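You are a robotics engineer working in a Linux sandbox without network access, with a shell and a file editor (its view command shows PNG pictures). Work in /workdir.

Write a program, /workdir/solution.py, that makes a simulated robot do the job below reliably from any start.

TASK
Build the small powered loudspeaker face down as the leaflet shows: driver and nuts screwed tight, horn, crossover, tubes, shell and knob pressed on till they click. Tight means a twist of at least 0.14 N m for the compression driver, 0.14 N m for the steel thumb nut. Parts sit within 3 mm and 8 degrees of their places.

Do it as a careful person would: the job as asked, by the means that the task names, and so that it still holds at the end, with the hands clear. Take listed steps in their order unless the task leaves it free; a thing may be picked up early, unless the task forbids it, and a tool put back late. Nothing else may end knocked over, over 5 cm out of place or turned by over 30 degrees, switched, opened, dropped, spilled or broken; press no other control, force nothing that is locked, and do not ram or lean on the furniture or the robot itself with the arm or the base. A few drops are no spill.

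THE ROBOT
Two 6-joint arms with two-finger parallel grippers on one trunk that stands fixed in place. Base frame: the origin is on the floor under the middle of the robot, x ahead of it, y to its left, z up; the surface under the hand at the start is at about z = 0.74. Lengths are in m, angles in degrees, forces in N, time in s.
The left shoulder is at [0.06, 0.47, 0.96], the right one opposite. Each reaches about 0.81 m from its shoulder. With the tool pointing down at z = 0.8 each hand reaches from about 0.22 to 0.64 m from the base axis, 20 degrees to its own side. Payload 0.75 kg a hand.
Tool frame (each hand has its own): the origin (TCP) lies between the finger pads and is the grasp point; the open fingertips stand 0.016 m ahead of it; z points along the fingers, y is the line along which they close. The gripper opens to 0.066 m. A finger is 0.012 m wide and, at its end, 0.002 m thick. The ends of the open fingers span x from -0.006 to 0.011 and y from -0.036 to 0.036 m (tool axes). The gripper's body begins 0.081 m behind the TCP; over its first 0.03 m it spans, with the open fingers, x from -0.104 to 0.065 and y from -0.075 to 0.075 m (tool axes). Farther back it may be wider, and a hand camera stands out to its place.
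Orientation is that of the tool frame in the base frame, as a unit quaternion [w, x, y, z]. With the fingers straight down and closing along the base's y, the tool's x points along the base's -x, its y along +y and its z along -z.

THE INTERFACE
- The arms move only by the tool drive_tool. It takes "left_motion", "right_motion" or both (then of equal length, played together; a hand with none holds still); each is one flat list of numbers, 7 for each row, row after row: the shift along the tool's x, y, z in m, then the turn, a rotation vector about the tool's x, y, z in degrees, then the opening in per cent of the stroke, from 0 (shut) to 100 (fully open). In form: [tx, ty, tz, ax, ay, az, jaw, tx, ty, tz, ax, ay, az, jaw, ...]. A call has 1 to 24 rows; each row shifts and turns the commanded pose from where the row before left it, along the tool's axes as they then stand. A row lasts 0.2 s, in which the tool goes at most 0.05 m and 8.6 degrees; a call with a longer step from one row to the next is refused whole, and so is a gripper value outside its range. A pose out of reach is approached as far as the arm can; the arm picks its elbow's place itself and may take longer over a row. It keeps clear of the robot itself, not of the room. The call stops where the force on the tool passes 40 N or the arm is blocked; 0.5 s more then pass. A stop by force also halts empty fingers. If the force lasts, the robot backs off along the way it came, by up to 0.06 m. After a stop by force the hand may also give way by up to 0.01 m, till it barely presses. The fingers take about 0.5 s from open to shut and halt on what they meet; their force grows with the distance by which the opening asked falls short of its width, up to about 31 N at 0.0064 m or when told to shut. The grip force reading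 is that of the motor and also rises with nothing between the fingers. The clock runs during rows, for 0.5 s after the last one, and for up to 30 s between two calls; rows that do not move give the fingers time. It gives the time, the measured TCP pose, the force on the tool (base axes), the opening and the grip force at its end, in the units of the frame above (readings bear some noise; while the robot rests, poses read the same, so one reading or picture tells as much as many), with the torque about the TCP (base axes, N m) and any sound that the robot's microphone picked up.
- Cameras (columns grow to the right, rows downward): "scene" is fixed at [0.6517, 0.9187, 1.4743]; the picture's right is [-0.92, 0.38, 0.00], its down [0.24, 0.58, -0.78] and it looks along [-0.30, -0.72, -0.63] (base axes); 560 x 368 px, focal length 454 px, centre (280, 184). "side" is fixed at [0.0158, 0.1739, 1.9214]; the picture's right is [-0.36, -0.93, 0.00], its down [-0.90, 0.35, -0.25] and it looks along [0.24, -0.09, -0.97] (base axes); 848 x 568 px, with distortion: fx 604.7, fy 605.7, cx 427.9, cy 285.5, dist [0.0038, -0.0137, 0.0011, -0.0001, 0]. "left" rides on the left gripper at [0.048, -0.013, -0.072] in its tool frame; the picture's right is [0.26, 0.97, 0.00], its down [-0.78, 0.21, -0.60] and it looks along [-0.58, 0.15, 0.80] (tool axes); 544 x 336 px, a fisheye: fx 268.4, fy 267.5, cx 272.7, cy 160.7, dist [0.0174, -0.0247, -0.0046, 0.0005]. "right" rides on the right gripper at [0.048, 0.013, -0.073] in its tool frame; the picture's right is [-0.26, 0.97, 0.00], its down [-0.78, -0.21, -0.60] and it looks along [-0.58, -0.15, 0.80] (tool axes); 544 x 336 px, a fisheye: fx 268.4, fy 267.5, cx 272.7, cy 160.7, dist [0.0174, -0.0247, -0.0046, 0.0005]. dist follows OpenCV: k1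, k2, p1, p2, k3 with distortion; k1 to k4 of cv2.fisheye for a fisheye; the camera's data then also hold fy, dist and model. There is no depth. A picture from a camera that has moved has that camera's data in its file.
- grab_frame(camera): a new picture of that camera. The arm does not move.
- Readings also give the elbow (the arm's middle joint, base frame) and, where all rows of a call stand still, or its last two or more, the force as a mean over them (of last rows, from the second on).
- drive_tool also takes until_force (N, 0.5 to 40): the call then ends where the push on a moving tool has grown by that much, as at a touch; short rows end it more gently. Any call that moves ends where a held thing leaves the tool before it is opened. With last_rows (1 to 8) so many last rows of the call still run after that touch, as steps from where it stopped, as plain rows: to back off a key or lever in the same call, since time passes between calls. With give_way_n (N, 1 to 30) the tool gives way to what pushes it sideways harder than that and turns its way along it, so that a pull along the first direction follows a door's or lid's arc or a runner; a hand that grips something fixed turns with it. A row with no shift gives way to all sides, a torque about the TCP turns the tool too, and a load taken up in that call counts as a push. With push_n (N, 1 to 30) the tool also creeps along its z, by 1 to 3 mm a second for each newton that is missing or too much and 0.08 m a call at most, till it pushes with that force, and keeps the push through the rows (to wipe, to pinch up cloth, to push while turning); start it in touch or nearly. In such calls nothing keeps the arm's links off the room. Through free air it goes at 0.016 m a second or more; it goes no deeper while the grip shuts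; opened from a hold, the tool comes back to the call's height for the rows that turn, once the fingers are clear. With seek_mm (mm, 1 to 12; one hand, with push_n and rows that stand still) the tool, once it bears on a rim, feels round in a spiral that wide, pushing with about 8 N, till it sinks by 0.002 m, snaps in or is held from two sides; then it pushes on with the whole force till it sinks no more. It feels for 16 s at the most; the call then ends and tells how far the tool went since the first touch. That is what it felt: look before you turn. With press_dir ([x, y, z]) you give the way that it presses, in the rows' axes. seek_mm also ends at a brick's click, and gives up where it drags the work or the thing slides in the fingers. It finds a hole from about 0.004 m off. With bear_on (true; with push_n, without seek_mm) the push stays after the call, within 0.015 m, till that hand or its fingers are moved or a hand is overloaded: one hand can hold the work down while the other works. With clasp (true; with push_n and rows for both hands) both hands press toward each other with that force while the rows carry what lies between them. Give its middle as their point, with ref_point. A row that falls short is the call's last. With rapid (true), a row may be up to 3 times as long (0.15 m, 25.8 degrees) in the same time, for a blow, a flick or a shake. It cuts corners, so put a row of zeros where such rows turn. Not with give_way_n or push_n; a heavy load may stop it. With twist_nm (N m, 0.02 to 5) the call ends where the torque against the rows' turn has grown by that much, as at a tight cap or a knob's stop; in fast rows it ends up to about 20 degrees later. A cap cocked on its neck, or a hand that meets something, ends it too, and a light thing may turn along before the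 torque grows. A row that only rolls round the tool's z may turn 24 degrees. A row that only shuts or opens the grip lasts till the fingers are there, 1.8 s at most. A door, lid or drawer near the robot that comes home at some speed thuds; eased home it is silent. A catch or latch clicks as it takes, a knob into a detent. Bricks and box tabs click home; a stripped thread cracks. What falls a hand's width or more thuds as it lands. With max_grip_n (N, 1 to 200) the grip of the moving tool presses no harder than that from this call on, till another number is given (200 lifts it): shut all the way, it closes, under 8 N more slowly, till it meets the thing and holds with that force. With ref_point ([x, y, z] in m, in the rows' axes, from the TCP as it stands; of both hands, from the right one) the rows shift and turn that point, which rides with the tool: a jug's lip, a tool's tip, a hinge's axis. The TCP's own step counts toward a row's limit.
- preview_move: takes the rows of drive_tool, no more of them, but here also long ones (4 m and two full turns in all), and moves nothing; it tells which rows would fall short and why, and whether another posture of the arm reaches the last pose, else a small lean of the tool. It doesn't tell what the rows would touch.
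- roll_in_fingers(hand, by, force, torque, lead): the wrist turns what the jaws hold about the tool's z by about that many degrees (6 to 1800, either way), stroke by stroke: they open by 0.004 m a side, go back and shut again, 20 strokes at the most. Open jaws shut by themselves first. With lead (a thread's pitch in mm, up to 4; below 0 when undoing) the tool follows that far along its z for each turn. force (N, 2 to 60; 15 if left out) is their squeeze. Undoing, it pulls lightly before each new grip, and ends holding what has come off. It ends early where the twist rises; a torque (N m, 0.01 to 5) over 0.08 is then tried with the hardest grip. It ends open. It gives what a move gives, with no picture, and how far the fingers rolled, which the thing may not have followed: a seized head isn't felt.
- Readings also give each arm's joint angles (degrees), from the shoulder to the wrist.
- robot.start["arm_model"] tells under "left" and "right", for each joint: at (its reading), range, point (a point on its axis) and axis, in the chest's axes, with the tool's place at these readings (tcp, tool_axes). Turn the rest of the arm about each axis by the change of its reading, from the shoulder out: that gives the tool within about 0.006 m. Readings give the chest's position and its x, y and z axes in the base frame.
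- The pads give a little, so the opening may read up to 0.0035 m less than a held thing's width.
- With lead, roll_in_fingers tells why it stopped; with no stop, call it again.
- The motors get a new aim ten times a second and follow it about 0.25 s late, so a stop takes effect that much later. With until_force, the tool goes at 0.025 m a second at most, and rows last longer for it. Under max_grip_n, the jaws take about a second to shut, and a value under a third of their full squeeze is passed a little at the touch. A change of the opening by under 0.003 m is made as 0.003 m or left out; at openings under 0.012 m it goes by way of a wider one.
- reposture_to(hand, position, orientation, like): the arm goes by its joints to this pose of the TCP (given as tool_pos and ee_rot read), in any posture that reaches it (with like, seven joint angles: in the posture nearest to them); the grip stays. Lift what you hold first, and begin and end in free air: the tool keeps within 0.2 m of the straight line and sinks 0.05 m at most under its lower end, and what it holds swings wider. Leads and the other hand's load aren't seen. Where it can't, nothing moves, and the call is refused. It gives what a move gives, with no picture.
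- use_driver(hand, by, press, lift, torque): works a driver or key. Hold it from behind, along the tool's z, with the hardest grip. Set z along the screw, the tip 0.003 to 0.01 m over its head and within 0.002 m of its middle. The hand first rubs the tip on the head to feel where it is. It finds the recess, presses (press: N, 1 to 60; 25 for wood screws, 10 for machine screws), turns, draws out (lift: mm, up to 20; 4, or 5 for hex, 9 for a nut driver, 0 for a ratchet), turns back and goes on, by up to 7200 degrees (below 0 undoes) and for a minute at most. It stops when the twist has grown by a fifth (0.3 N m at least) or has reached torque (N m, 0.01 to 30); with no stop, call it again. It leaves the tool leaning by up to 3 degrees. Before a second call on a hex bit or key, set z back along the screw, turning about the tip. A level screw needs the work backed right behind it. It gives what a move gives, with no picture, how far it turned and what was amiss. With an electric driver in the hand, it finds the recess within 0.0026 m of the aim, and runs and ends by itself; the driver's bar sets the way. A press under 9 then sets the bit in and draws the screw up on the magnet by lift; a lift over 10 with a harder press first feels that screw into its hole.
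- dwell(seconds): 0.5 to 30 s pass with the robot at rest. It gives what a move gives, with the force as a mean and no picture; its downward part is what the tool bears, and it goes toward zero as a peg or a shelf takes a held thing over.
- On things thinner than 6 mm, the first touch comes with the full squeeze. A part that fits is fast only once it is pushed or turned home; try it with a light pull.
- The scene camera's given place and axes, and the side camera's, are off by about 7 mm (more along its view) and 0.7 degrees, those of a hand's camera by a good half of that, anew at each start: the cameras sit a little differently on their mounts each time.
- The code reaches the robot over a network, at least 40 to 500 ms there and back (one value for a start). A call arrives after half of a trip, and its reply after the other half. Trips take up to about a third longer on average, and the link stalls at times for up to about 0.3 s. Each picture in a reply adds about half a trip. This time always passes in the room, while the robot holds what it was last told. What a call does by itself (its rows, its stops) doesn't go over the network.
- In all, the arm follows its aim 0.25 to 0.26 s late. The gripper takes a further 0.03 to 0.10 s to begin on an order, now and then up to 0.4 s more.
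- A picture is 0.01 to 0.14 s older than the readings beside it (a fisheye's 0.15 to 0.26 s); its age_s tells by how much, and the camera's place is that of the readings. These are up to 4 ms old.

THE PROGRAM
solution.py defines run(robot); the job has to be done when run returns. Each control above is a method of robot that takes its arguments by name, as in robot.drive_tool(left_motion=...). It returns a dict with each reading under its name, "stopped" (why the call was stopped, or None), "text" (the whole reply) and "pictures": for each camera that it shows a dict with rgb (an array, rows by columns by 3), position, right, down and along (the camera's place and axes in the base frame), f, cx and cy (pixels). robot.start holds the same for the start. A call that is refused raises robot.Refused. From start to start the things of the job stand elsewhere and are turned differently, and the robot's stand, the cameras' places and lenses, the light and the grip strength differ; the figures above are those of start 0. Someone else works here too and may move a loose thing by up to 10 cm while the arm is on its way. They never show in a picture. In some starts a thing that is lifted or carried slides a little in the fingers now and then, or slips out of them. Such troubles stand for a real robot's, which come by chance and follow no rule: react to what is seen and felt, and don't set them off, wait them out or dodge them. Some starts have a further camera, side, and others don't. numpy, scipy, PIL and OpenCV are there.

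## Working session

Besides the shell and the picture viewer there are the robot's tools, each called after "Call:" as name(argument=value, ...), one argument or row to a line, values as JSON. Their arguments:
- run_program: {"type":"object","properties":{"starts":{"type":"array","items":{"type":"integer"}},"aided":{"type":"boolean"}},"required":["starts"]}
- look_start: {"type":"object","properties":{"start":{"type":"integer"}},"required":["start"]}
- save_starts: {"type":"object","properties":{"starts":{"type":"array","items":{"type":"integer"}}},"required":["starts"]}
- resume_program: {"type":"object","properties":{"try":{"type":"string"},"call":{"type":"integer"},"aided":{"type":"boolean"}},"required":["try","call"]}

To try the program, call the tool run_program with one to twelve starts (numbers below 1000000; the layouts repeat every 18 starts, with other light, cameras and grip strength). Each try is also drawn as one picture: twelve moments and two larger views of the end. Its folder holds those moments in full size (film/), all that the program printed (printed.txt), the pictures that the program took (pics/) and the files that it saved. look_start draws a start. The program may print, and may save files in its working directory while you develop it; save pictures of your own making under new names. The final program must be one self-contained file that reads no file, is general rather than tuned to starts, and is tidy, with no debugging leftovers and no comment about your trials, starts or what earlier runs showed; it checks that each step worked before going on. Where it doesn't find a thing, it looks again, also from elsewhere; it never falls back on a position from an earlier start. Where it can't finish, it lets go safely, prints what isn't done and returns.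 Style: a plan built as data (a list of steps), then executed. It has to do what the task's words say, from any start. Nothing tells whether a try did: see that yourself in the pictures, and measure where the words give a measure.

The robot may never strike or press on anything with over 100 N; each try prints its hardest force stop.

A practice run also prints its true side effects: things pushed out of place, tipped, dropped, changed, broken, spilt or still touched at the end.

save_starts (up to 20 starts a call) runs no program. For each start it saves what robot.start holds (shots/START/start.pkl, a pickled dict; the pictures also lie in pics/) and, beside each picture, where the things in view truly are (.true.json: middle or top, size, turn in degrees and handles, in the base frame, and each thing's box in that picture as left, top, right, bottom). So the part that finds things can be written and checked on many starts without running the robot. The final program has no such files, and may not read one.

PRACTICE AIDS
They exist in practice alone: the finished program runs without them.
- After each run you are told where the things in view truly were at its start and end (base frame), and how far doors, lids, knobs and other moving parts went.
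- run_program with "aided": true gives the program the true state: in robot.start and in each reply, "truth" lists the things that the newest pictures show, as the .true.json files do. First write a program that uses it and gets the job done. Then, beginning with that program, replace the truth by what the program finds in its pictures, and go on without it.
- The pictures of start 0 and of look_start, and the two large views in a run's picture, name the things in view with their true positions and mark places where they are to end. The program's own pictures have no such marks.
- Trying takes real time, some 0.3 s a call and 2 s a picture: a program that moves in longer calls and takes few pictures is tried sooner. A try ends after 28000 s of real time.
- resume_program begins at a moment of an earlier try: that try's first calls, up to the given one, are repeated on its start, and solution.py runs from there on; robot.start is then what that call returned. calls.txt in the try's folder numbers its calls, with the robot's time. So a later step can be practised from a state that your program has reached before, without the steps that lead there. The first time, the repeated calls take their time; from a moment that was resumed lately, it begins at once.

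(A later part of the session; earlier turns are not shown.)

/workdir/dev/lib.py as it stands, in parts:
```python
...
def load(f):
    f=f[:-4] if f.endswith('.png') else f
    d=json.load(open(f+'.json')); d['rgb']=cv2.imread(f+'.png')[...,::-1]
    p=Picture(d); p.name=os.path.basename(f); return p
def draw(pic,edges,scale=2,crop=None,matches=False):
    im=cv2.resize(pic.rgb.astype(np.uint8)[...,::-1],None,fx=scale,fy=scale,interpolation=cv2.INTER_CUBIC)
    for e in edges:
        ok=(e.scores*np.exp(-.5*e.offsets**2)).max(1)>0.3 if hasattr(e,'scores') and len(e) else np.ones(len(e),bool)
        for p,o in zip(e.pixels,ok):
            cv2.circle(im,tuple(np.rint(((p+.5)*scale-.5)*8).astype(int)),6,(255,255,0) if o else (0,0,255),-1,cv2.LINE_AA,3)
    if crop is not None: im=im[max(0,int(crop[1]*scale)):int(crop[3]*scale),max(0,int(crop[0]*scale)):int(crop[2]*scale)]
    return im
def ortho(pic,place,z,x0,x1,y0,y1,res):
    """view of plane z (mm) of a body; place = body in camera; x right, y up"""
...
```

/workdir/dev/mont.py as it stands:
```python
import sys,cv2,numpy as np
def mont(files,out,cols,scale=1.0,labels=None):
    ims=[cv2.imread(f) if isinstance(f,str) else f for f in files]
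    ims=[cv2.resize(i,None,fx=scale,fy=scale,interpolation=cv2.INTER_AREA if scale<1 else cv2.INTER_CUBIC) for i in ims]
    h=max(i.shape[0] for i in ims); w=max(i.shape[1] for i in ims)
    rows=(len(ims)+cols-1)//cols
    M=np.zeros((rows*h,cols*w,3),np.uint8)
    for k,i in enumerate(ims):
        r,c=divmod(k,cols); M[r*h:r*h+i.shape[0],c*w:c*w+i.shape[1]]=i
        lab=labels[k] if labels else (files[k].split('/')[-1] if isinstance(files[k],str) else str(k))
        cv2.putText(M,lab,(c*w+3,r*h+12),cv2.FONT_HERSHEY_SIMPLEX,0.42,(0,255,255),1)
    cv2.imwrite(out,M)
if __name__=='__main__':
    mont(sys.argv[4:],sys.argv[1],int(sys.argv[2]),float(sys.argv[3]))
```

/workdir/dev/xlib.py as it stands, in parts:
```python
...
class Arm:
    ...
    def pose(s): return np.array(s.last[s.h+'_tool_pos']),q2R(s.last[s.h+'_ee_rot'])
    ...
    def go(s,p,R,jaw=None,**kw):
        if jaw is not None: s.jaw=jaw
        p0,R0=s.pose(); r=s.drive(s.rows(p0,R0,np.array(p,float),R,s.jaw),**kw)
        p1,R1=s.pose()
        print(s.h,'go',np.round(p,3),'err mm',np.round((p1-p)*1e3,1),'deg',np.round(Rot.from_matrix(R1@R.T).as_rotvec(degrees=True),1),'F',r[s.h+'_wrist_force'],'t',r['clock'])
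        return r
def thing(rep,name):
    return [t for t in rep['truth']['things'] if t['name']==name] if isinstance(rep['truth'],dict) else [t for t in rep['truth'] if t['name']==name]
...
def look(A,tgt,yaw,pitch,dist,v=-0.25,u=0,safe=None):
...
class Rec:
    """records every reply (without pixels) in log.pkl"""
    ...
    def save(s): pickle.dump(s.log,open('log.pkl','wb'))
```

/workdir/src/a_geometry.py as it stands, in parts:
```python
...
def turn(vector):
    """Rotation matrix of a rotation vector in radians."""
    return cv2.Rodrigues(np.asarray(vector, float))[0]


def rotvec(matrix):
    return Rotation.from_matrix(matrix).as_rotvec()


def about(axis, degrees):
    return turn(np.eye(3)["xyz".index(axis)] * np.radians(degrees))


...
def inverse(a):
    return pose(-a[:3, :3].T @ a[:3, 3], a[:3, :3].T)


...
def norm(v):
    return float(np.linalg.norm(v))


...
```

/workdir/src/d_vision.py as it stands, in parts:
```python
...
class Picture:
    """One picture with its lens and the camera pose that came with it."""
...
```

Call:
run_program(
  starts=[1],
)

```text
start 1: the program ran to its end; ended at 112 s after 80 calls; force stops 0; side effects: none; picture: runs/006_start1/film.png
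truly, at the start (base frame, m): speaker baffle middle [0.44, 0.03, 0.759], turned -90.0 degrees; woofer middle [0.509, -0.199, 0.768], turned -97.0 degrees; amplifier plate middle [0.556, -0.378, 0.756], turned -14.0 degrees; tweeter horn middle [0.366, -0.191, 0.762], turned -158.0 degrees; compression driver middle [0.297, -0.333, 0.754], turned -109.0 degrees; crossover board middle [0.283, -0.468, 0.75], turned -180.0 degrees; red port tube middle [0.26, -0.208, 0.753], turned -155.0 degrees; red port tube middle [0.231, -0.045, 0.753], turned 16.0 degrees; rear shell middle [0.439, 0.389, 0.795], turned 110.0 degrees; steel thumb nut middle [0.279, 0.116, 0.751], turned 172.0 degrees; steel thumb nut middle [0.274, -0.134, 0.751], turned -17.0 degrees; steel thumb nut middle [0.303, -0.08, 0.751], turned 109.0 degrees; steel thumb nut middle [0.369, -0.297, 0.751], turned -109.0 degrees; yellow volume knob middle [0.215, -0.399, 0.748], turned 170.0 degrees; leaflet middle [0.716, 0.031, 0.873], turned -93.0 degrees
truly, at the end (base frame, m): speaker baffle middle [0.44, 0.03, 0.759], turned -90.0 degrees; woofer middle [0.509, -0.199, 0.768], turned -97.0 degrees; amplifier plate middle [0.556, -0.378, 0.756], turned -14.0 degrees; tweeter horn middle [0.366, -0.191, 0.762], turned -158.0 degrees; compression driver middle [0.297, -0.333, 0.754], turned -109.0 degrees; crossover board middle [0.283, -0.468, 0.75], turned -180.0 degrees; red port tube middle [0.26, -0.208, 0.753], turned -155.0 degrees; red port tube middle [0.231, -0.045, 0.753], turned 16.0 degrees; rear shell middle [0.439, 0.389, 0.795], turned 110.0 degrees; steel thumb nut middle [0.279, 0.116, 0.751], turned 172.0 degrees; steel thumb nut middle [0.274, -0.134, 0.751], turned -17.0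 degrees; steel thumb nut middle [0.303, -0.08, 0.751], turned 109.0 degrees; steel thumb nut middle [0.369, -0.297, 0.751], turned -109.0 degrees; yellow volume knob middle [0.215, -0.399, 0.748], turned 170.0 degrees; leaflet middle [0.716, 0.031, 0.873], turned -93.0 degrees
 [3.1, -2.4, -1.1] 43.5
step [-2, 0, 0] [-2.4  0.2 -0.5] [0. 0. 0.] [3.4, -1.6, -0.7] 44.4
step [-2, 0, 0] [-1.6  0.5  1.1] [0. 0. 0.] [3.7, -3.1, -1.2] 45.4
step [0, 0, 2] [-0.8 -0.8  0.1] [-0.  -0.1  0. ] [2.3, -2.3, -0.6] 46.4
step [0, 0, 2] [-0.3  0.2  1.6] [0.  0.1 0.1] [2.6, -2.1, -1.2] 47.4
step [0, 0, 2] [-0.6  0.4  1.9] [ 0.1 -0.  -0. ] [1.6, -2.2, -0.2] 48.3
step [0, 0, 2] [-0.7  1.   0.3] [0.2 0.3 0. ] [0.2, -0.4, -1.1] 49.3
step [0, 0, 2] [-0.5  0.1  2. ] [0. 0. 0.] [1.0, -1.0, -0.5] 50.3
step [0, 0, 2] [-0.7  0.7  0.6] [ 0.2  0.2 -0.1] [-0.2, 0.3, -1.2] 51.3
step [0, 0, -2] [ 0.4 -0.7  0.2] [-0.1  0.   0.1] [0.7, 0.3, -0.3] 52.2
step [0, 0, -2] [ 0.5 -0.5  0.1] [-0.2 -0.3 -0.1] [0.7, 0.2, -1.6] 53.2
step [0, 0, -2] [ 0.6 -0.9  0.5] [-0.2 -0.2  0.1] [0.4, 0.9, 0.0] 54.2
step [0, 0, -2] [ 0.9 -0.7 -0.2] [-0.2 -0.3 -0. ] [1.2, -0.4, -0.7] 55.2
step [0, 0, -2] [ 0.2 -0.3  0.1] [-0.  -0.1 -0. ] [0.8, 0.5, -0.9] 56.2
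step [0, 0, -2] [ 0.7 -1.   0. ] [-0.2 -0.2 -0.2] [0.4, -0.6, 0.2] 57.1
step [0, 0, -2] [ 0.5 -0.8 -0.2] [-0.2 -0.2 -0. ] [1.8, -0.6, 0.9] 58.1
step [0, 2, 0] [-0.9  0.8 -1.2] [0.  0.1 0. ] [1.6, -0.9, 0.3] 60.3
step [0, 2, 0] [-1.8  1.9 -3.2] [0.2 0.3 0. ] [2.5, -1.6, -0.8] 62.5
step [0, 2, 0] [-1.6  1.7 -2.3] [ 0.3  0.1 -0.1] [1.6, -2.2, 0.1] 64.6
step [0, 2, 0] [-0.8  1.4 -1.2] [ 0.1  0.2 -0.1] [2.5, -3.1, -0.9] 66.8
step [0, -2, 0] [0.1 0.  0.3] [-0.  -0.1  0. ] [0.9, -0.7, -0.5] 69.0
step [0, -2, 0] [0.5 0.1 0.8] [0.  0.1 0. ] [-1.3, 0.9, 0.1] 71.1
step [0, -2, 0] [ 0.5 -1.3  1.5] [-0.1 -0.2 -0. ] [-0.9, 1.8, -0.5] 73.3
step [0, -2, 0] [ 2.1 -1.7  3. ] [-0.3 -0.2  0.1] [-2.0, 2.2, -0.8] 75.5
step [0, -2, 0] [ 0.9 -1.7  1.5] [-0.1 -0.2  0.1] [-1.6, 3.1, -0.1] 77.7
67.92793011665344
left go [0.42 0.12 0.95] err mm [ -2.4   0.1 -12.4] deg [ 1.   0.9 -0. ] F [-0.7, -0.3, -0.5] t 79.0
left go [0.33 0.07 0.93] err mm [ 2.2 -2.7  5.1] deg [-0.2 -0.9  0.5] F [2.7, -2.5, -0.1] t 80.6
right go [ 0.33 -0.13  0.92] err mm [-2.4 -6.2 -1.1] deg [-0.5 -0.1  0.3] F [-1.6, -2.8, 0.5] t 83.0
right go [ 0.33 -0.13  0.92] err mm [1.1 0.4 0.6] deg [-0.2 -0.1 -0.6] F [-1.7, -2.5, 0.0] t 86.8
right go [ 0.33 -0.13  0.92] err mm [2.5 3.  0.4] deg [ 0.2 -0.3  0.9] F [-0.4, 0.2, 0.8] t 94.1
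right go [ 0.3  -0.4   0.95] err mm [-1.6  3.5 -1.1] deg [ 0.5  0.  -0.5] F [1.9, 0.9, 0.2] t 97.9
right go [ 0.3  -0.62  0.82] err mm [-2.4  4.9 -0.9] deg [ 0.8 -0.2 -0.4] F [-2.0, 2.0, 0.6] t 100.1
100 0.066
70 0.046
40 0.026
15 0.0099
0 0.0
30 0.02
102.63188767433167
```

```bash
cd /workdir; head -48 runs/006_start1/printed.txt; python3 dev/mont.py view/a.png 5 0.7 $(ls runs/006_start1/pics/*.png | grep -v 000_)
```

```text
right go [ 0.3 -0.4  1. ] err mm [ 0.4  2.4 -0.6] deg [ 0.3  0.  -0.3] F [0.7, 0.3, 0.4] t 1.7
left go [0.3  0.45 1.  ] err mm [-0.5  0.  -0.3] deg [-0.8  0.  -0.1] F [2.3, 0.4, -0.5] t 4.7
left go [0.3  0.68 0.95] err mm [-1.9 -5.8 -5.9] deg [-1.2  0.2 -0.6] F [-1.4, -1.4, -0.6] t 8.0
left go [0.33 0.68 0.82] err mm [-1.4  4.4  3.3] deg [ 0.1 -0.   1.6] F [-1.5, -0.7, 0.8] t 11.6
100 0.066 0.1
70 0.046 0.1
40 0.026 0.1
15 0.0099 0.0
0 0.0 25.6
30 0.02 0.1
left go [0.33 0.68 0.95] err mm [ 2.9 -1.7 -5. ] deg [-0.1  0.5 -0.8] F [2.2, 1.4, 0.9] t 24.7
left go [0.42 0.12 0.95] err mm [-2.4  7.7 -6.3] deg [ 1.5 -0.3  0.3] F [-2.7, 2.6, -0.8] t 28.4
left go [0.42 0.12 0.84] err mm [ 6.2 -4.9  5. ] deg [-0.2 -0.7 -0.1] F [0.5, -0.9, 0.7] t 29.8
step [0, 0, 0] [ 0.2 -0.3 -0.8] [-0.1 -0.1 -0. ] [0.9, -0.3, 1.1] 30.8
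step [0, 0, 0] [-0.1  0.1 -0.3] [0. 0. 0.] [0.9, -0.4, 0.8] 31.8
step [2, 0, 0] [-0.9  0.6 -1.7] [ 0.2  0.3 -0. ] [-2.3, 1.0, 0.7] 32.7
step [2, 0, 0] [-0.5  1.  -1.2] [ 0.2  0.3 -0.1] [-1.8, 1.5, 0.0] 33.7
step [2, 0, 0] [ 0.8 -0.6 -0.6] [ 0.   0.  -0.1] [-3.1, 2.3, 1.7] 34.7
step [2, 0, 0] [ 1.6 -0.3  0.9] [0.1 0.1 0. ] [-2.9, 3.1, 0.7] 35.7
step [2, 0, 0] [2.9 1.  0.5] [0. 0. 0.] [-2.5, 2.2, -0.1] 36.6
step [2, 0, 0] [ 1.8 -0.5  0. ] [0. 0. 0.] [-3.1, 2.1, 0.2] 37.6
step [-2, 0, 0] [ 0.5 -0.5  0. ] [-0.2 -0.2 -0. ] [-0.9, -0.5, 0.5] 38.6
step [-2, 0, 0] [ 0.   0.1 -0.1] [0. 0. 0.] [0.7, -1.4, 0.5] 39.6
step [-2, 0, 0] [-0.8  0.6 -1.4] [0.2 0.2 0. ] [2.1, -0.7, -0.4] 40.5
step [-2, 0, 0] [-1.9  1.7 -3.1] [0.2 0.2 0.1] [2.3, -2.7, 0.0] 41.5
step [-2, 0, 0] [-1.5  1.3 -2.5] [0.1 0.2 0.1] [2.4, -2.1, -0.4] 42.5
step [-2, 0, 0] [-2.4 -0.1 -1.1] [0.1 0.2 0. ] [3.1, -2.4, -1.1] 43.5
step [-2, 0, 0] [-2.4  0.2 -0.5] [0. 0. 0.] [3.4, -1.6, -0.7] 44.4
step [-2, 0, 0] [-1.6  0.5  1.1] [0. 0. 0.] [3.7, -3.1, -1.2] 45.4
step [0, 0, 2] [-0.8 -0.8  0.1] [-0.  -0.1  0. ] [2.3, -2.3, -0.6] 46.4
step [0, 0, 2] [-0.3  0.2  1.6] [0.  0.1 0.1] [2.6, -2.1, -1.2] 47.4
step [0, 0, 2] [-0.6  0.4  1.9] [ 0.1 -0.  -0. ] [1.6, -2.2, -0.2] 48.3
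step [0, 0, 2] [-0.7  1.   0.3] [0.2 0.3 0. ] [0.2, -0.4, -1.1] 49.3
step [0, 0, 2] [-0.5  0.1  2. ] [0. 0. 0.] [1.0, -1.0, -0.5] 50.3
step [0, 0, 2] [-0.7  0.7  0.6] [ 0.2  0.2 -0.1] [-0.2, 0.3, -1.2] 51.3
step [0, 0, -2] [ 0.4 -0.7  0.2] [-0.1  0.   0.1] [0.7, 0.3, -0.3] 52.2
step [0, 0, -2] [ 0.5 -0.5  0.1] [-0.2 -0.3 -0.1] [0.7, 0.2, -1.6] 53.2
step [0, 0, -2] [ 0.6 -0.9  0.5] [-0.2 -0.2  0.1] [0.4, 0.9, 0.0] 54.2
step [0, 0, -2] [ 0.9 -0.7 -0.2] [-0.2 -0.3 -0. ] [1.2, -0.4, -0.7] 55.2
step [0, 0, -2] [ 0.2 -0.3  0.1] [-0.  -0.1 -0. ] [0.8, 0.5, -0.9] 56.2
step [0, 0, -2] [ 0.7 -1.   0. ] [-0.2 -0.2 -0.2] [0.4, -0.6, 0.2] 57.1
step [0, 0, -2] [ 0.5 -0.8 -0.2] [-0.2 -0.2 -0. ] [1.8, -0.6, 0.9] 58.1
step [0, 2, 0] [-0.9  0.8 -1.2] [0.  0.1 0. ] [1.6, -0.9, 0.3] 60.3
step [0, 2, 0] [-1.8  1.9 -3.2] [0.2 0.3 0. ] [2.5, -1.6, -0.8] 62.5
step [0, 2, 0] [-1.6  1.7 -2.3] [ 0.3  0.1 -0.1] [1.6, -2.2, 0.1] 64.6
step [0, 2, 0] [-0.8  1.4 -1.2] [ 0.1  0.2 -0.1] [2.5, -3.1, -0.9] 66.8
step [0, -2, 0] [0.1 0.  0.3] [-0.  -0.1  0. ] [0.9, -0.7, -0.5] 69.0
step [0, -2, 0] [0.5 0.1 0.8] [0.  0.1 0. ] [-1.3, 0.9, 0.1] 71.1
```

View /workdir/view/a.png

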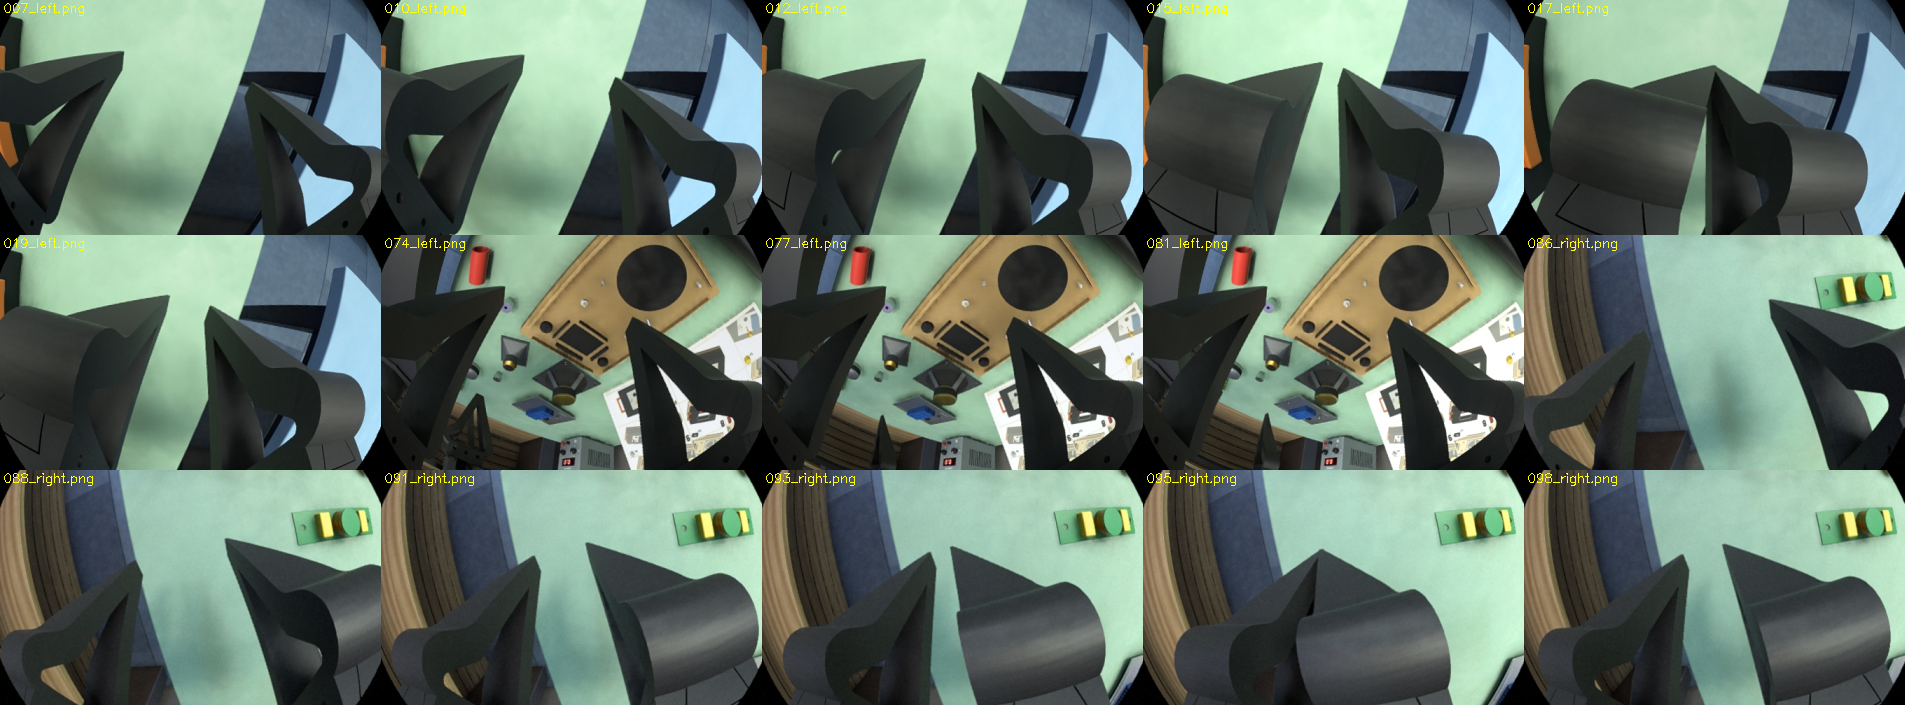

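```bash
cd /workdir
cat > src/e_kinematics.py <<'E'
# ---------------------------------------------------------------- kinematics

DOWN = np.diag([-1.0, 1.0, -1.0])
TURNING = (0, 1, 3, 4, 5, 6)


class Kinematics:
    """Six joints: base, shoulder, elbow, forearm roll, wrist and tool roll, in radians, alike for both arms."""

    def __init__(self, model, chest):
        points, at = np.array(model["point"]), np.radians(model["at"])
        self.shoulder = points[1] + chest
        self.signs = np.array([1, 1, 1, 1, 1, 1.0])
        self.signs[[0, 3, 5]] = np.sign(model["axis"][0][2])
        upper = points[3] - points[1]
        self.upper, self.fore = norm(upper), norm(points[5] - points[3])
        self.hand = norm(model["tcp"] - points[5])
        self.crook = np.arcsin(upper @ about("z", np.degrees(at[0] * self.signs[0]))[:, 0] / self.upper) - at[1]
        self.limits = np.sort(np.radians(model["range"])[list(TURNING)] * self.signs[:, None], 1)

    def chain(self, q):
        """The tool's pose, and a point and the axis of each joint."""
        links = ((0, 0, 0), self.upper * np.array([np.sin(self.crook), 0, np.cos(self.crook)]), (0, 0, self.fore),
                 (0, 0, 0), (0, 0, self.hand), (0, 0, 0))
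        rotation, position, points, axes = np.eye(3), self.shoulder, [], []
        for angle, axis, link in zip(q, np.eye(3)[[2, 1, 1, 2, 1, 2]], links):
            points.append(position)
            axes.append(rotation @ axis)
            rotation = rotation @ turn(axis * angle)
            position = position + rotation @ link
        return pose(position, rotation), np.array(points), np.array(axes)

    def forward(self, q):
        return self.chain(q)[0]

    def jacobian(self, q):
        tool, points, axes = self.chain(q)
        return np.c_[np.cross(axes, tool[:3, 3] - points), axes].T

    def stretch(self, tool):
        """Distance from the shoulder to the wrist."""
        return norm(tool[:3, 3] - self.hand * tool[:3, 2] - self.shoulder)

    def solve(self, tool):
        """Joint angles with the elbow up and the forearm rolled least; a far pose gives a straight arm."""
        wrist = tool[:3, 3] - self.hand * tool[:3, 2] - self.shoulder
        base = np.arctan2(wrist[1], wrist[0])
        cosine = (wrist @ wrist - self.upper ** 2 - self.fore ** 2) / (2 * self.upper * self.fore)
        bend = np.arccos(np.clip(cosine, -1, 1))
        lean = np.arctan2(np.hypot(wrist[0], wrist[1]), wrist[2]) - np.arctan2(
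            self.fore * np.sin(bend), self.upper + self.fore * np.cos(bend))
        rest = (turn((0, 0, base)) @ turn((0, lean + bend, 0))).T @ tool[:3, :3]
        side = 1.0 if rest[0, 2] >= 0 else -1.0
        return np.array([base, lean - self.crook, bend + self.crook, np.arctan2(side * rest[1, 2], side * rest[0, 2]),
                         side * np.arccos(np.clip(rest[2, 2], -1, 1)), np.arctan2(side * rest[2, 1], -side * rest[2, 0])])

    def margin(self, q):
        """Degrees to the nearest joint limit."""
        return float(np.degrees(np.minimum(q - self.limits[:, 0], self.limits[:, 1] - q).min()))


def tool_of(reply, hand):
    w, x, y, z = reply[hand + "_ee_rot"]
    return pose(reply[hand + "_tool_pos"], Rotation.from_quat([x, y, z, w]).as_matrix())


E
cat > dev/k1.py <<'E'
from lib import *
log=pickle.load(open('/workdir/runs/006_start1/log.pkl','rb'))
st=log[0][2]
K={h:Kinematics(st['arm_model'][h],np.array(st['chest position'])) for h in('left','right')}
for h,k in K.items(): print(k.shoulder,k.upper,k.fore,k.hand,np.degrees(k.crook),k.signs)
last=None
for n,kw,r in log[:12]+log[-16:-11]:
    if 'left_tool_pos' in r: last=r
    for h,k in K.items():
        if h+'_motion' in kw:
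            q=np.radians(r[h+'_joint angles'])[list(TURNING)]*k.signs
            print(h,np.degrees(k.solve(tool_of(r,h))-q))
        if h in r['pictures']:
            d=dict(r['pictures'][h],rgb=np.zeros((336,544,3))); m=inverse(tool_of(last,h))@Picture(d).read
            print('mount',h,m[:3,3]*1e3,np.degrees(rotvec(m[:3,:3])))
for s in range(18):
    st=pickle.load(open(f'/workdir/shots/{s}/start.pkl','rb'))
    print(s,[( (m:=inverse(tool_of(st,h))@Picture(st['pictures'][h]).read)[:3,3]*1e3,np.degrees(rotvec(m[:3,:3])).round(1),st['pictures'][h]['f']) for h in('left','right')]) if s<5 else 0
E
cd dev; python3 k1.py; cd ..
cat > solution.py <<'E'
import sys,os
sys.path.insert(0,'/workdir/dev')
from xlib import *
def run(robot):
    robot=Rec(robot); t0=time.time()
    L=Arm(robot,'left'); R=Arm(robot,'right')
    b=np.array(thing(robot.start,'speaker baffle')[0]['centre'])
    R.go([0.3,-0.4,1.0],DOWN)
    for A,sg in ((L,1),(R,-1)):
      for dx,dy,yaw,pitch,d in [(0,0,-45,0,.3),(0,0,-100,-10,.3),(0,0,10,-10,.3),(0,0,-45,-30,.3),(0,0,-45,-25,.2),(0,0,-10,-10,.2),(0,0,-80,-10,.2),(-.05,.07,-45,0,.2),(-.05,.07,60,0,.22),(-.05,.07,120,15,.22),(-.03,.03,110,35,.2),(0,0,-45,-35,.38)]:
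        look(A,b+[dx,dy*sg-(0.05 if sg<0 else 0),0],yaw*sg,pitch,d,v=-0.2)
      A.go([0.3,0.4*sg,1.0],DOWN)
    print('real',t0%10000,time.time()%10000)
    robot.save()
E
```

```text
[0.06 0.47 0.96] 0.3058234457983887 0.30000041666637733 0.1997606067271523 11.23803402163426 [-1.  1.  1. -1.  1. -1.]
[ 0.06 -0.47  0.96] 0.3058998692382852 0.29994164432435855 0.19974218382705242 11.238549525827965 [1. 1. 1. 1. 1. 1.]
mount left [ 48.502 -13.643 -72.218] [-31.221 -24.095  72.306]
mount right [ 48.877  12.707 -73.488] [-25.838 -33.428 100.76 ]
right [ 0.118  0.051  0.045 -0.063 -0.095  0.19 ]
left [ 0.086 -0.063  0.035 -0.018 -0.028  0.07 ]
left [ 0.031 -0.02   0.046  0.089 -0.037 -0.105]
left [ 0.04   0.     0.1    0.046 -0.133 -0.006]
left [ 0.007 -0.07   0.145  0.038 -0.149 -0.185]
mount left [ 48.312 -13.182 -72.103] [-31.135 -24.128  72.352]
left [-0.039  0.009  0.051  0.042 -0.036 -0.113]
mount left [ 48.335 -13.243 -71.976] [-31.151 -24.119  72.272]
left [-0.049 -0.047  0.071  0.036  0.001 -0.112]
mount left [ 48.335 -13.243 -71.976] [-31.203 -24.12   72.294]
left [-0.033 -0.1    0.118 -0.017 -0.12  -0.078]
right [ 0.034  0.057 -0.061 -0.061  0.075  0.099]
mount left [ 47.784 -13.3   -71.937] [-31.185 -23.958  72.432]
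right [ 0.104 -0.062  0.033 -0.124 -0.105  0.078]
right [-0.096 -0.052  0.143  0.073 -0.071 -0.032]
right [-0.072 -0.144  0.166  0.038 -0.24  -0.036]
0 [(array([ 49.069, -12.545, -71.637]), array([-31.1, -24.2,  72.4]), 268.4), (array([ 48.706,  13.355, -73.97 ]), array([-25.7, -33.4, 100.8]), 268.4)]
1 [(array([ 48.502, -13.643, -72.218]), array([-31.2, -24.1,  72.3]), 268.4), (array([ 48.877,  12.707, -73.488]), array([-25.8, -33.4, 100.8]), 268.4)]
2 [(array([ 46.469, -12.973, -69.363]), array([-31.2, -24.1,  72.4]), 268.4), (array([ 48.76 ,  12.217, -73.572]), array([-25.6, -33.4, 100.7]), 268.4)]
3 [(array([ 48.899, -13.638, -71.952]), array([-31.1, -23.9,  72.4]), 268.4), (array([ 46.609,  12.351, -70.158]), array([-25.6, -33.3, 100.8]), 268.4)]
4 [(array([ 47.678, -13.268, -72.237]), array([-31.1, -23.9,  72.3]), 268.4), (array([ 48.478,  12.169, -73.257]), array([-25.6, -33.3, 100.7]), 268.4)]
```

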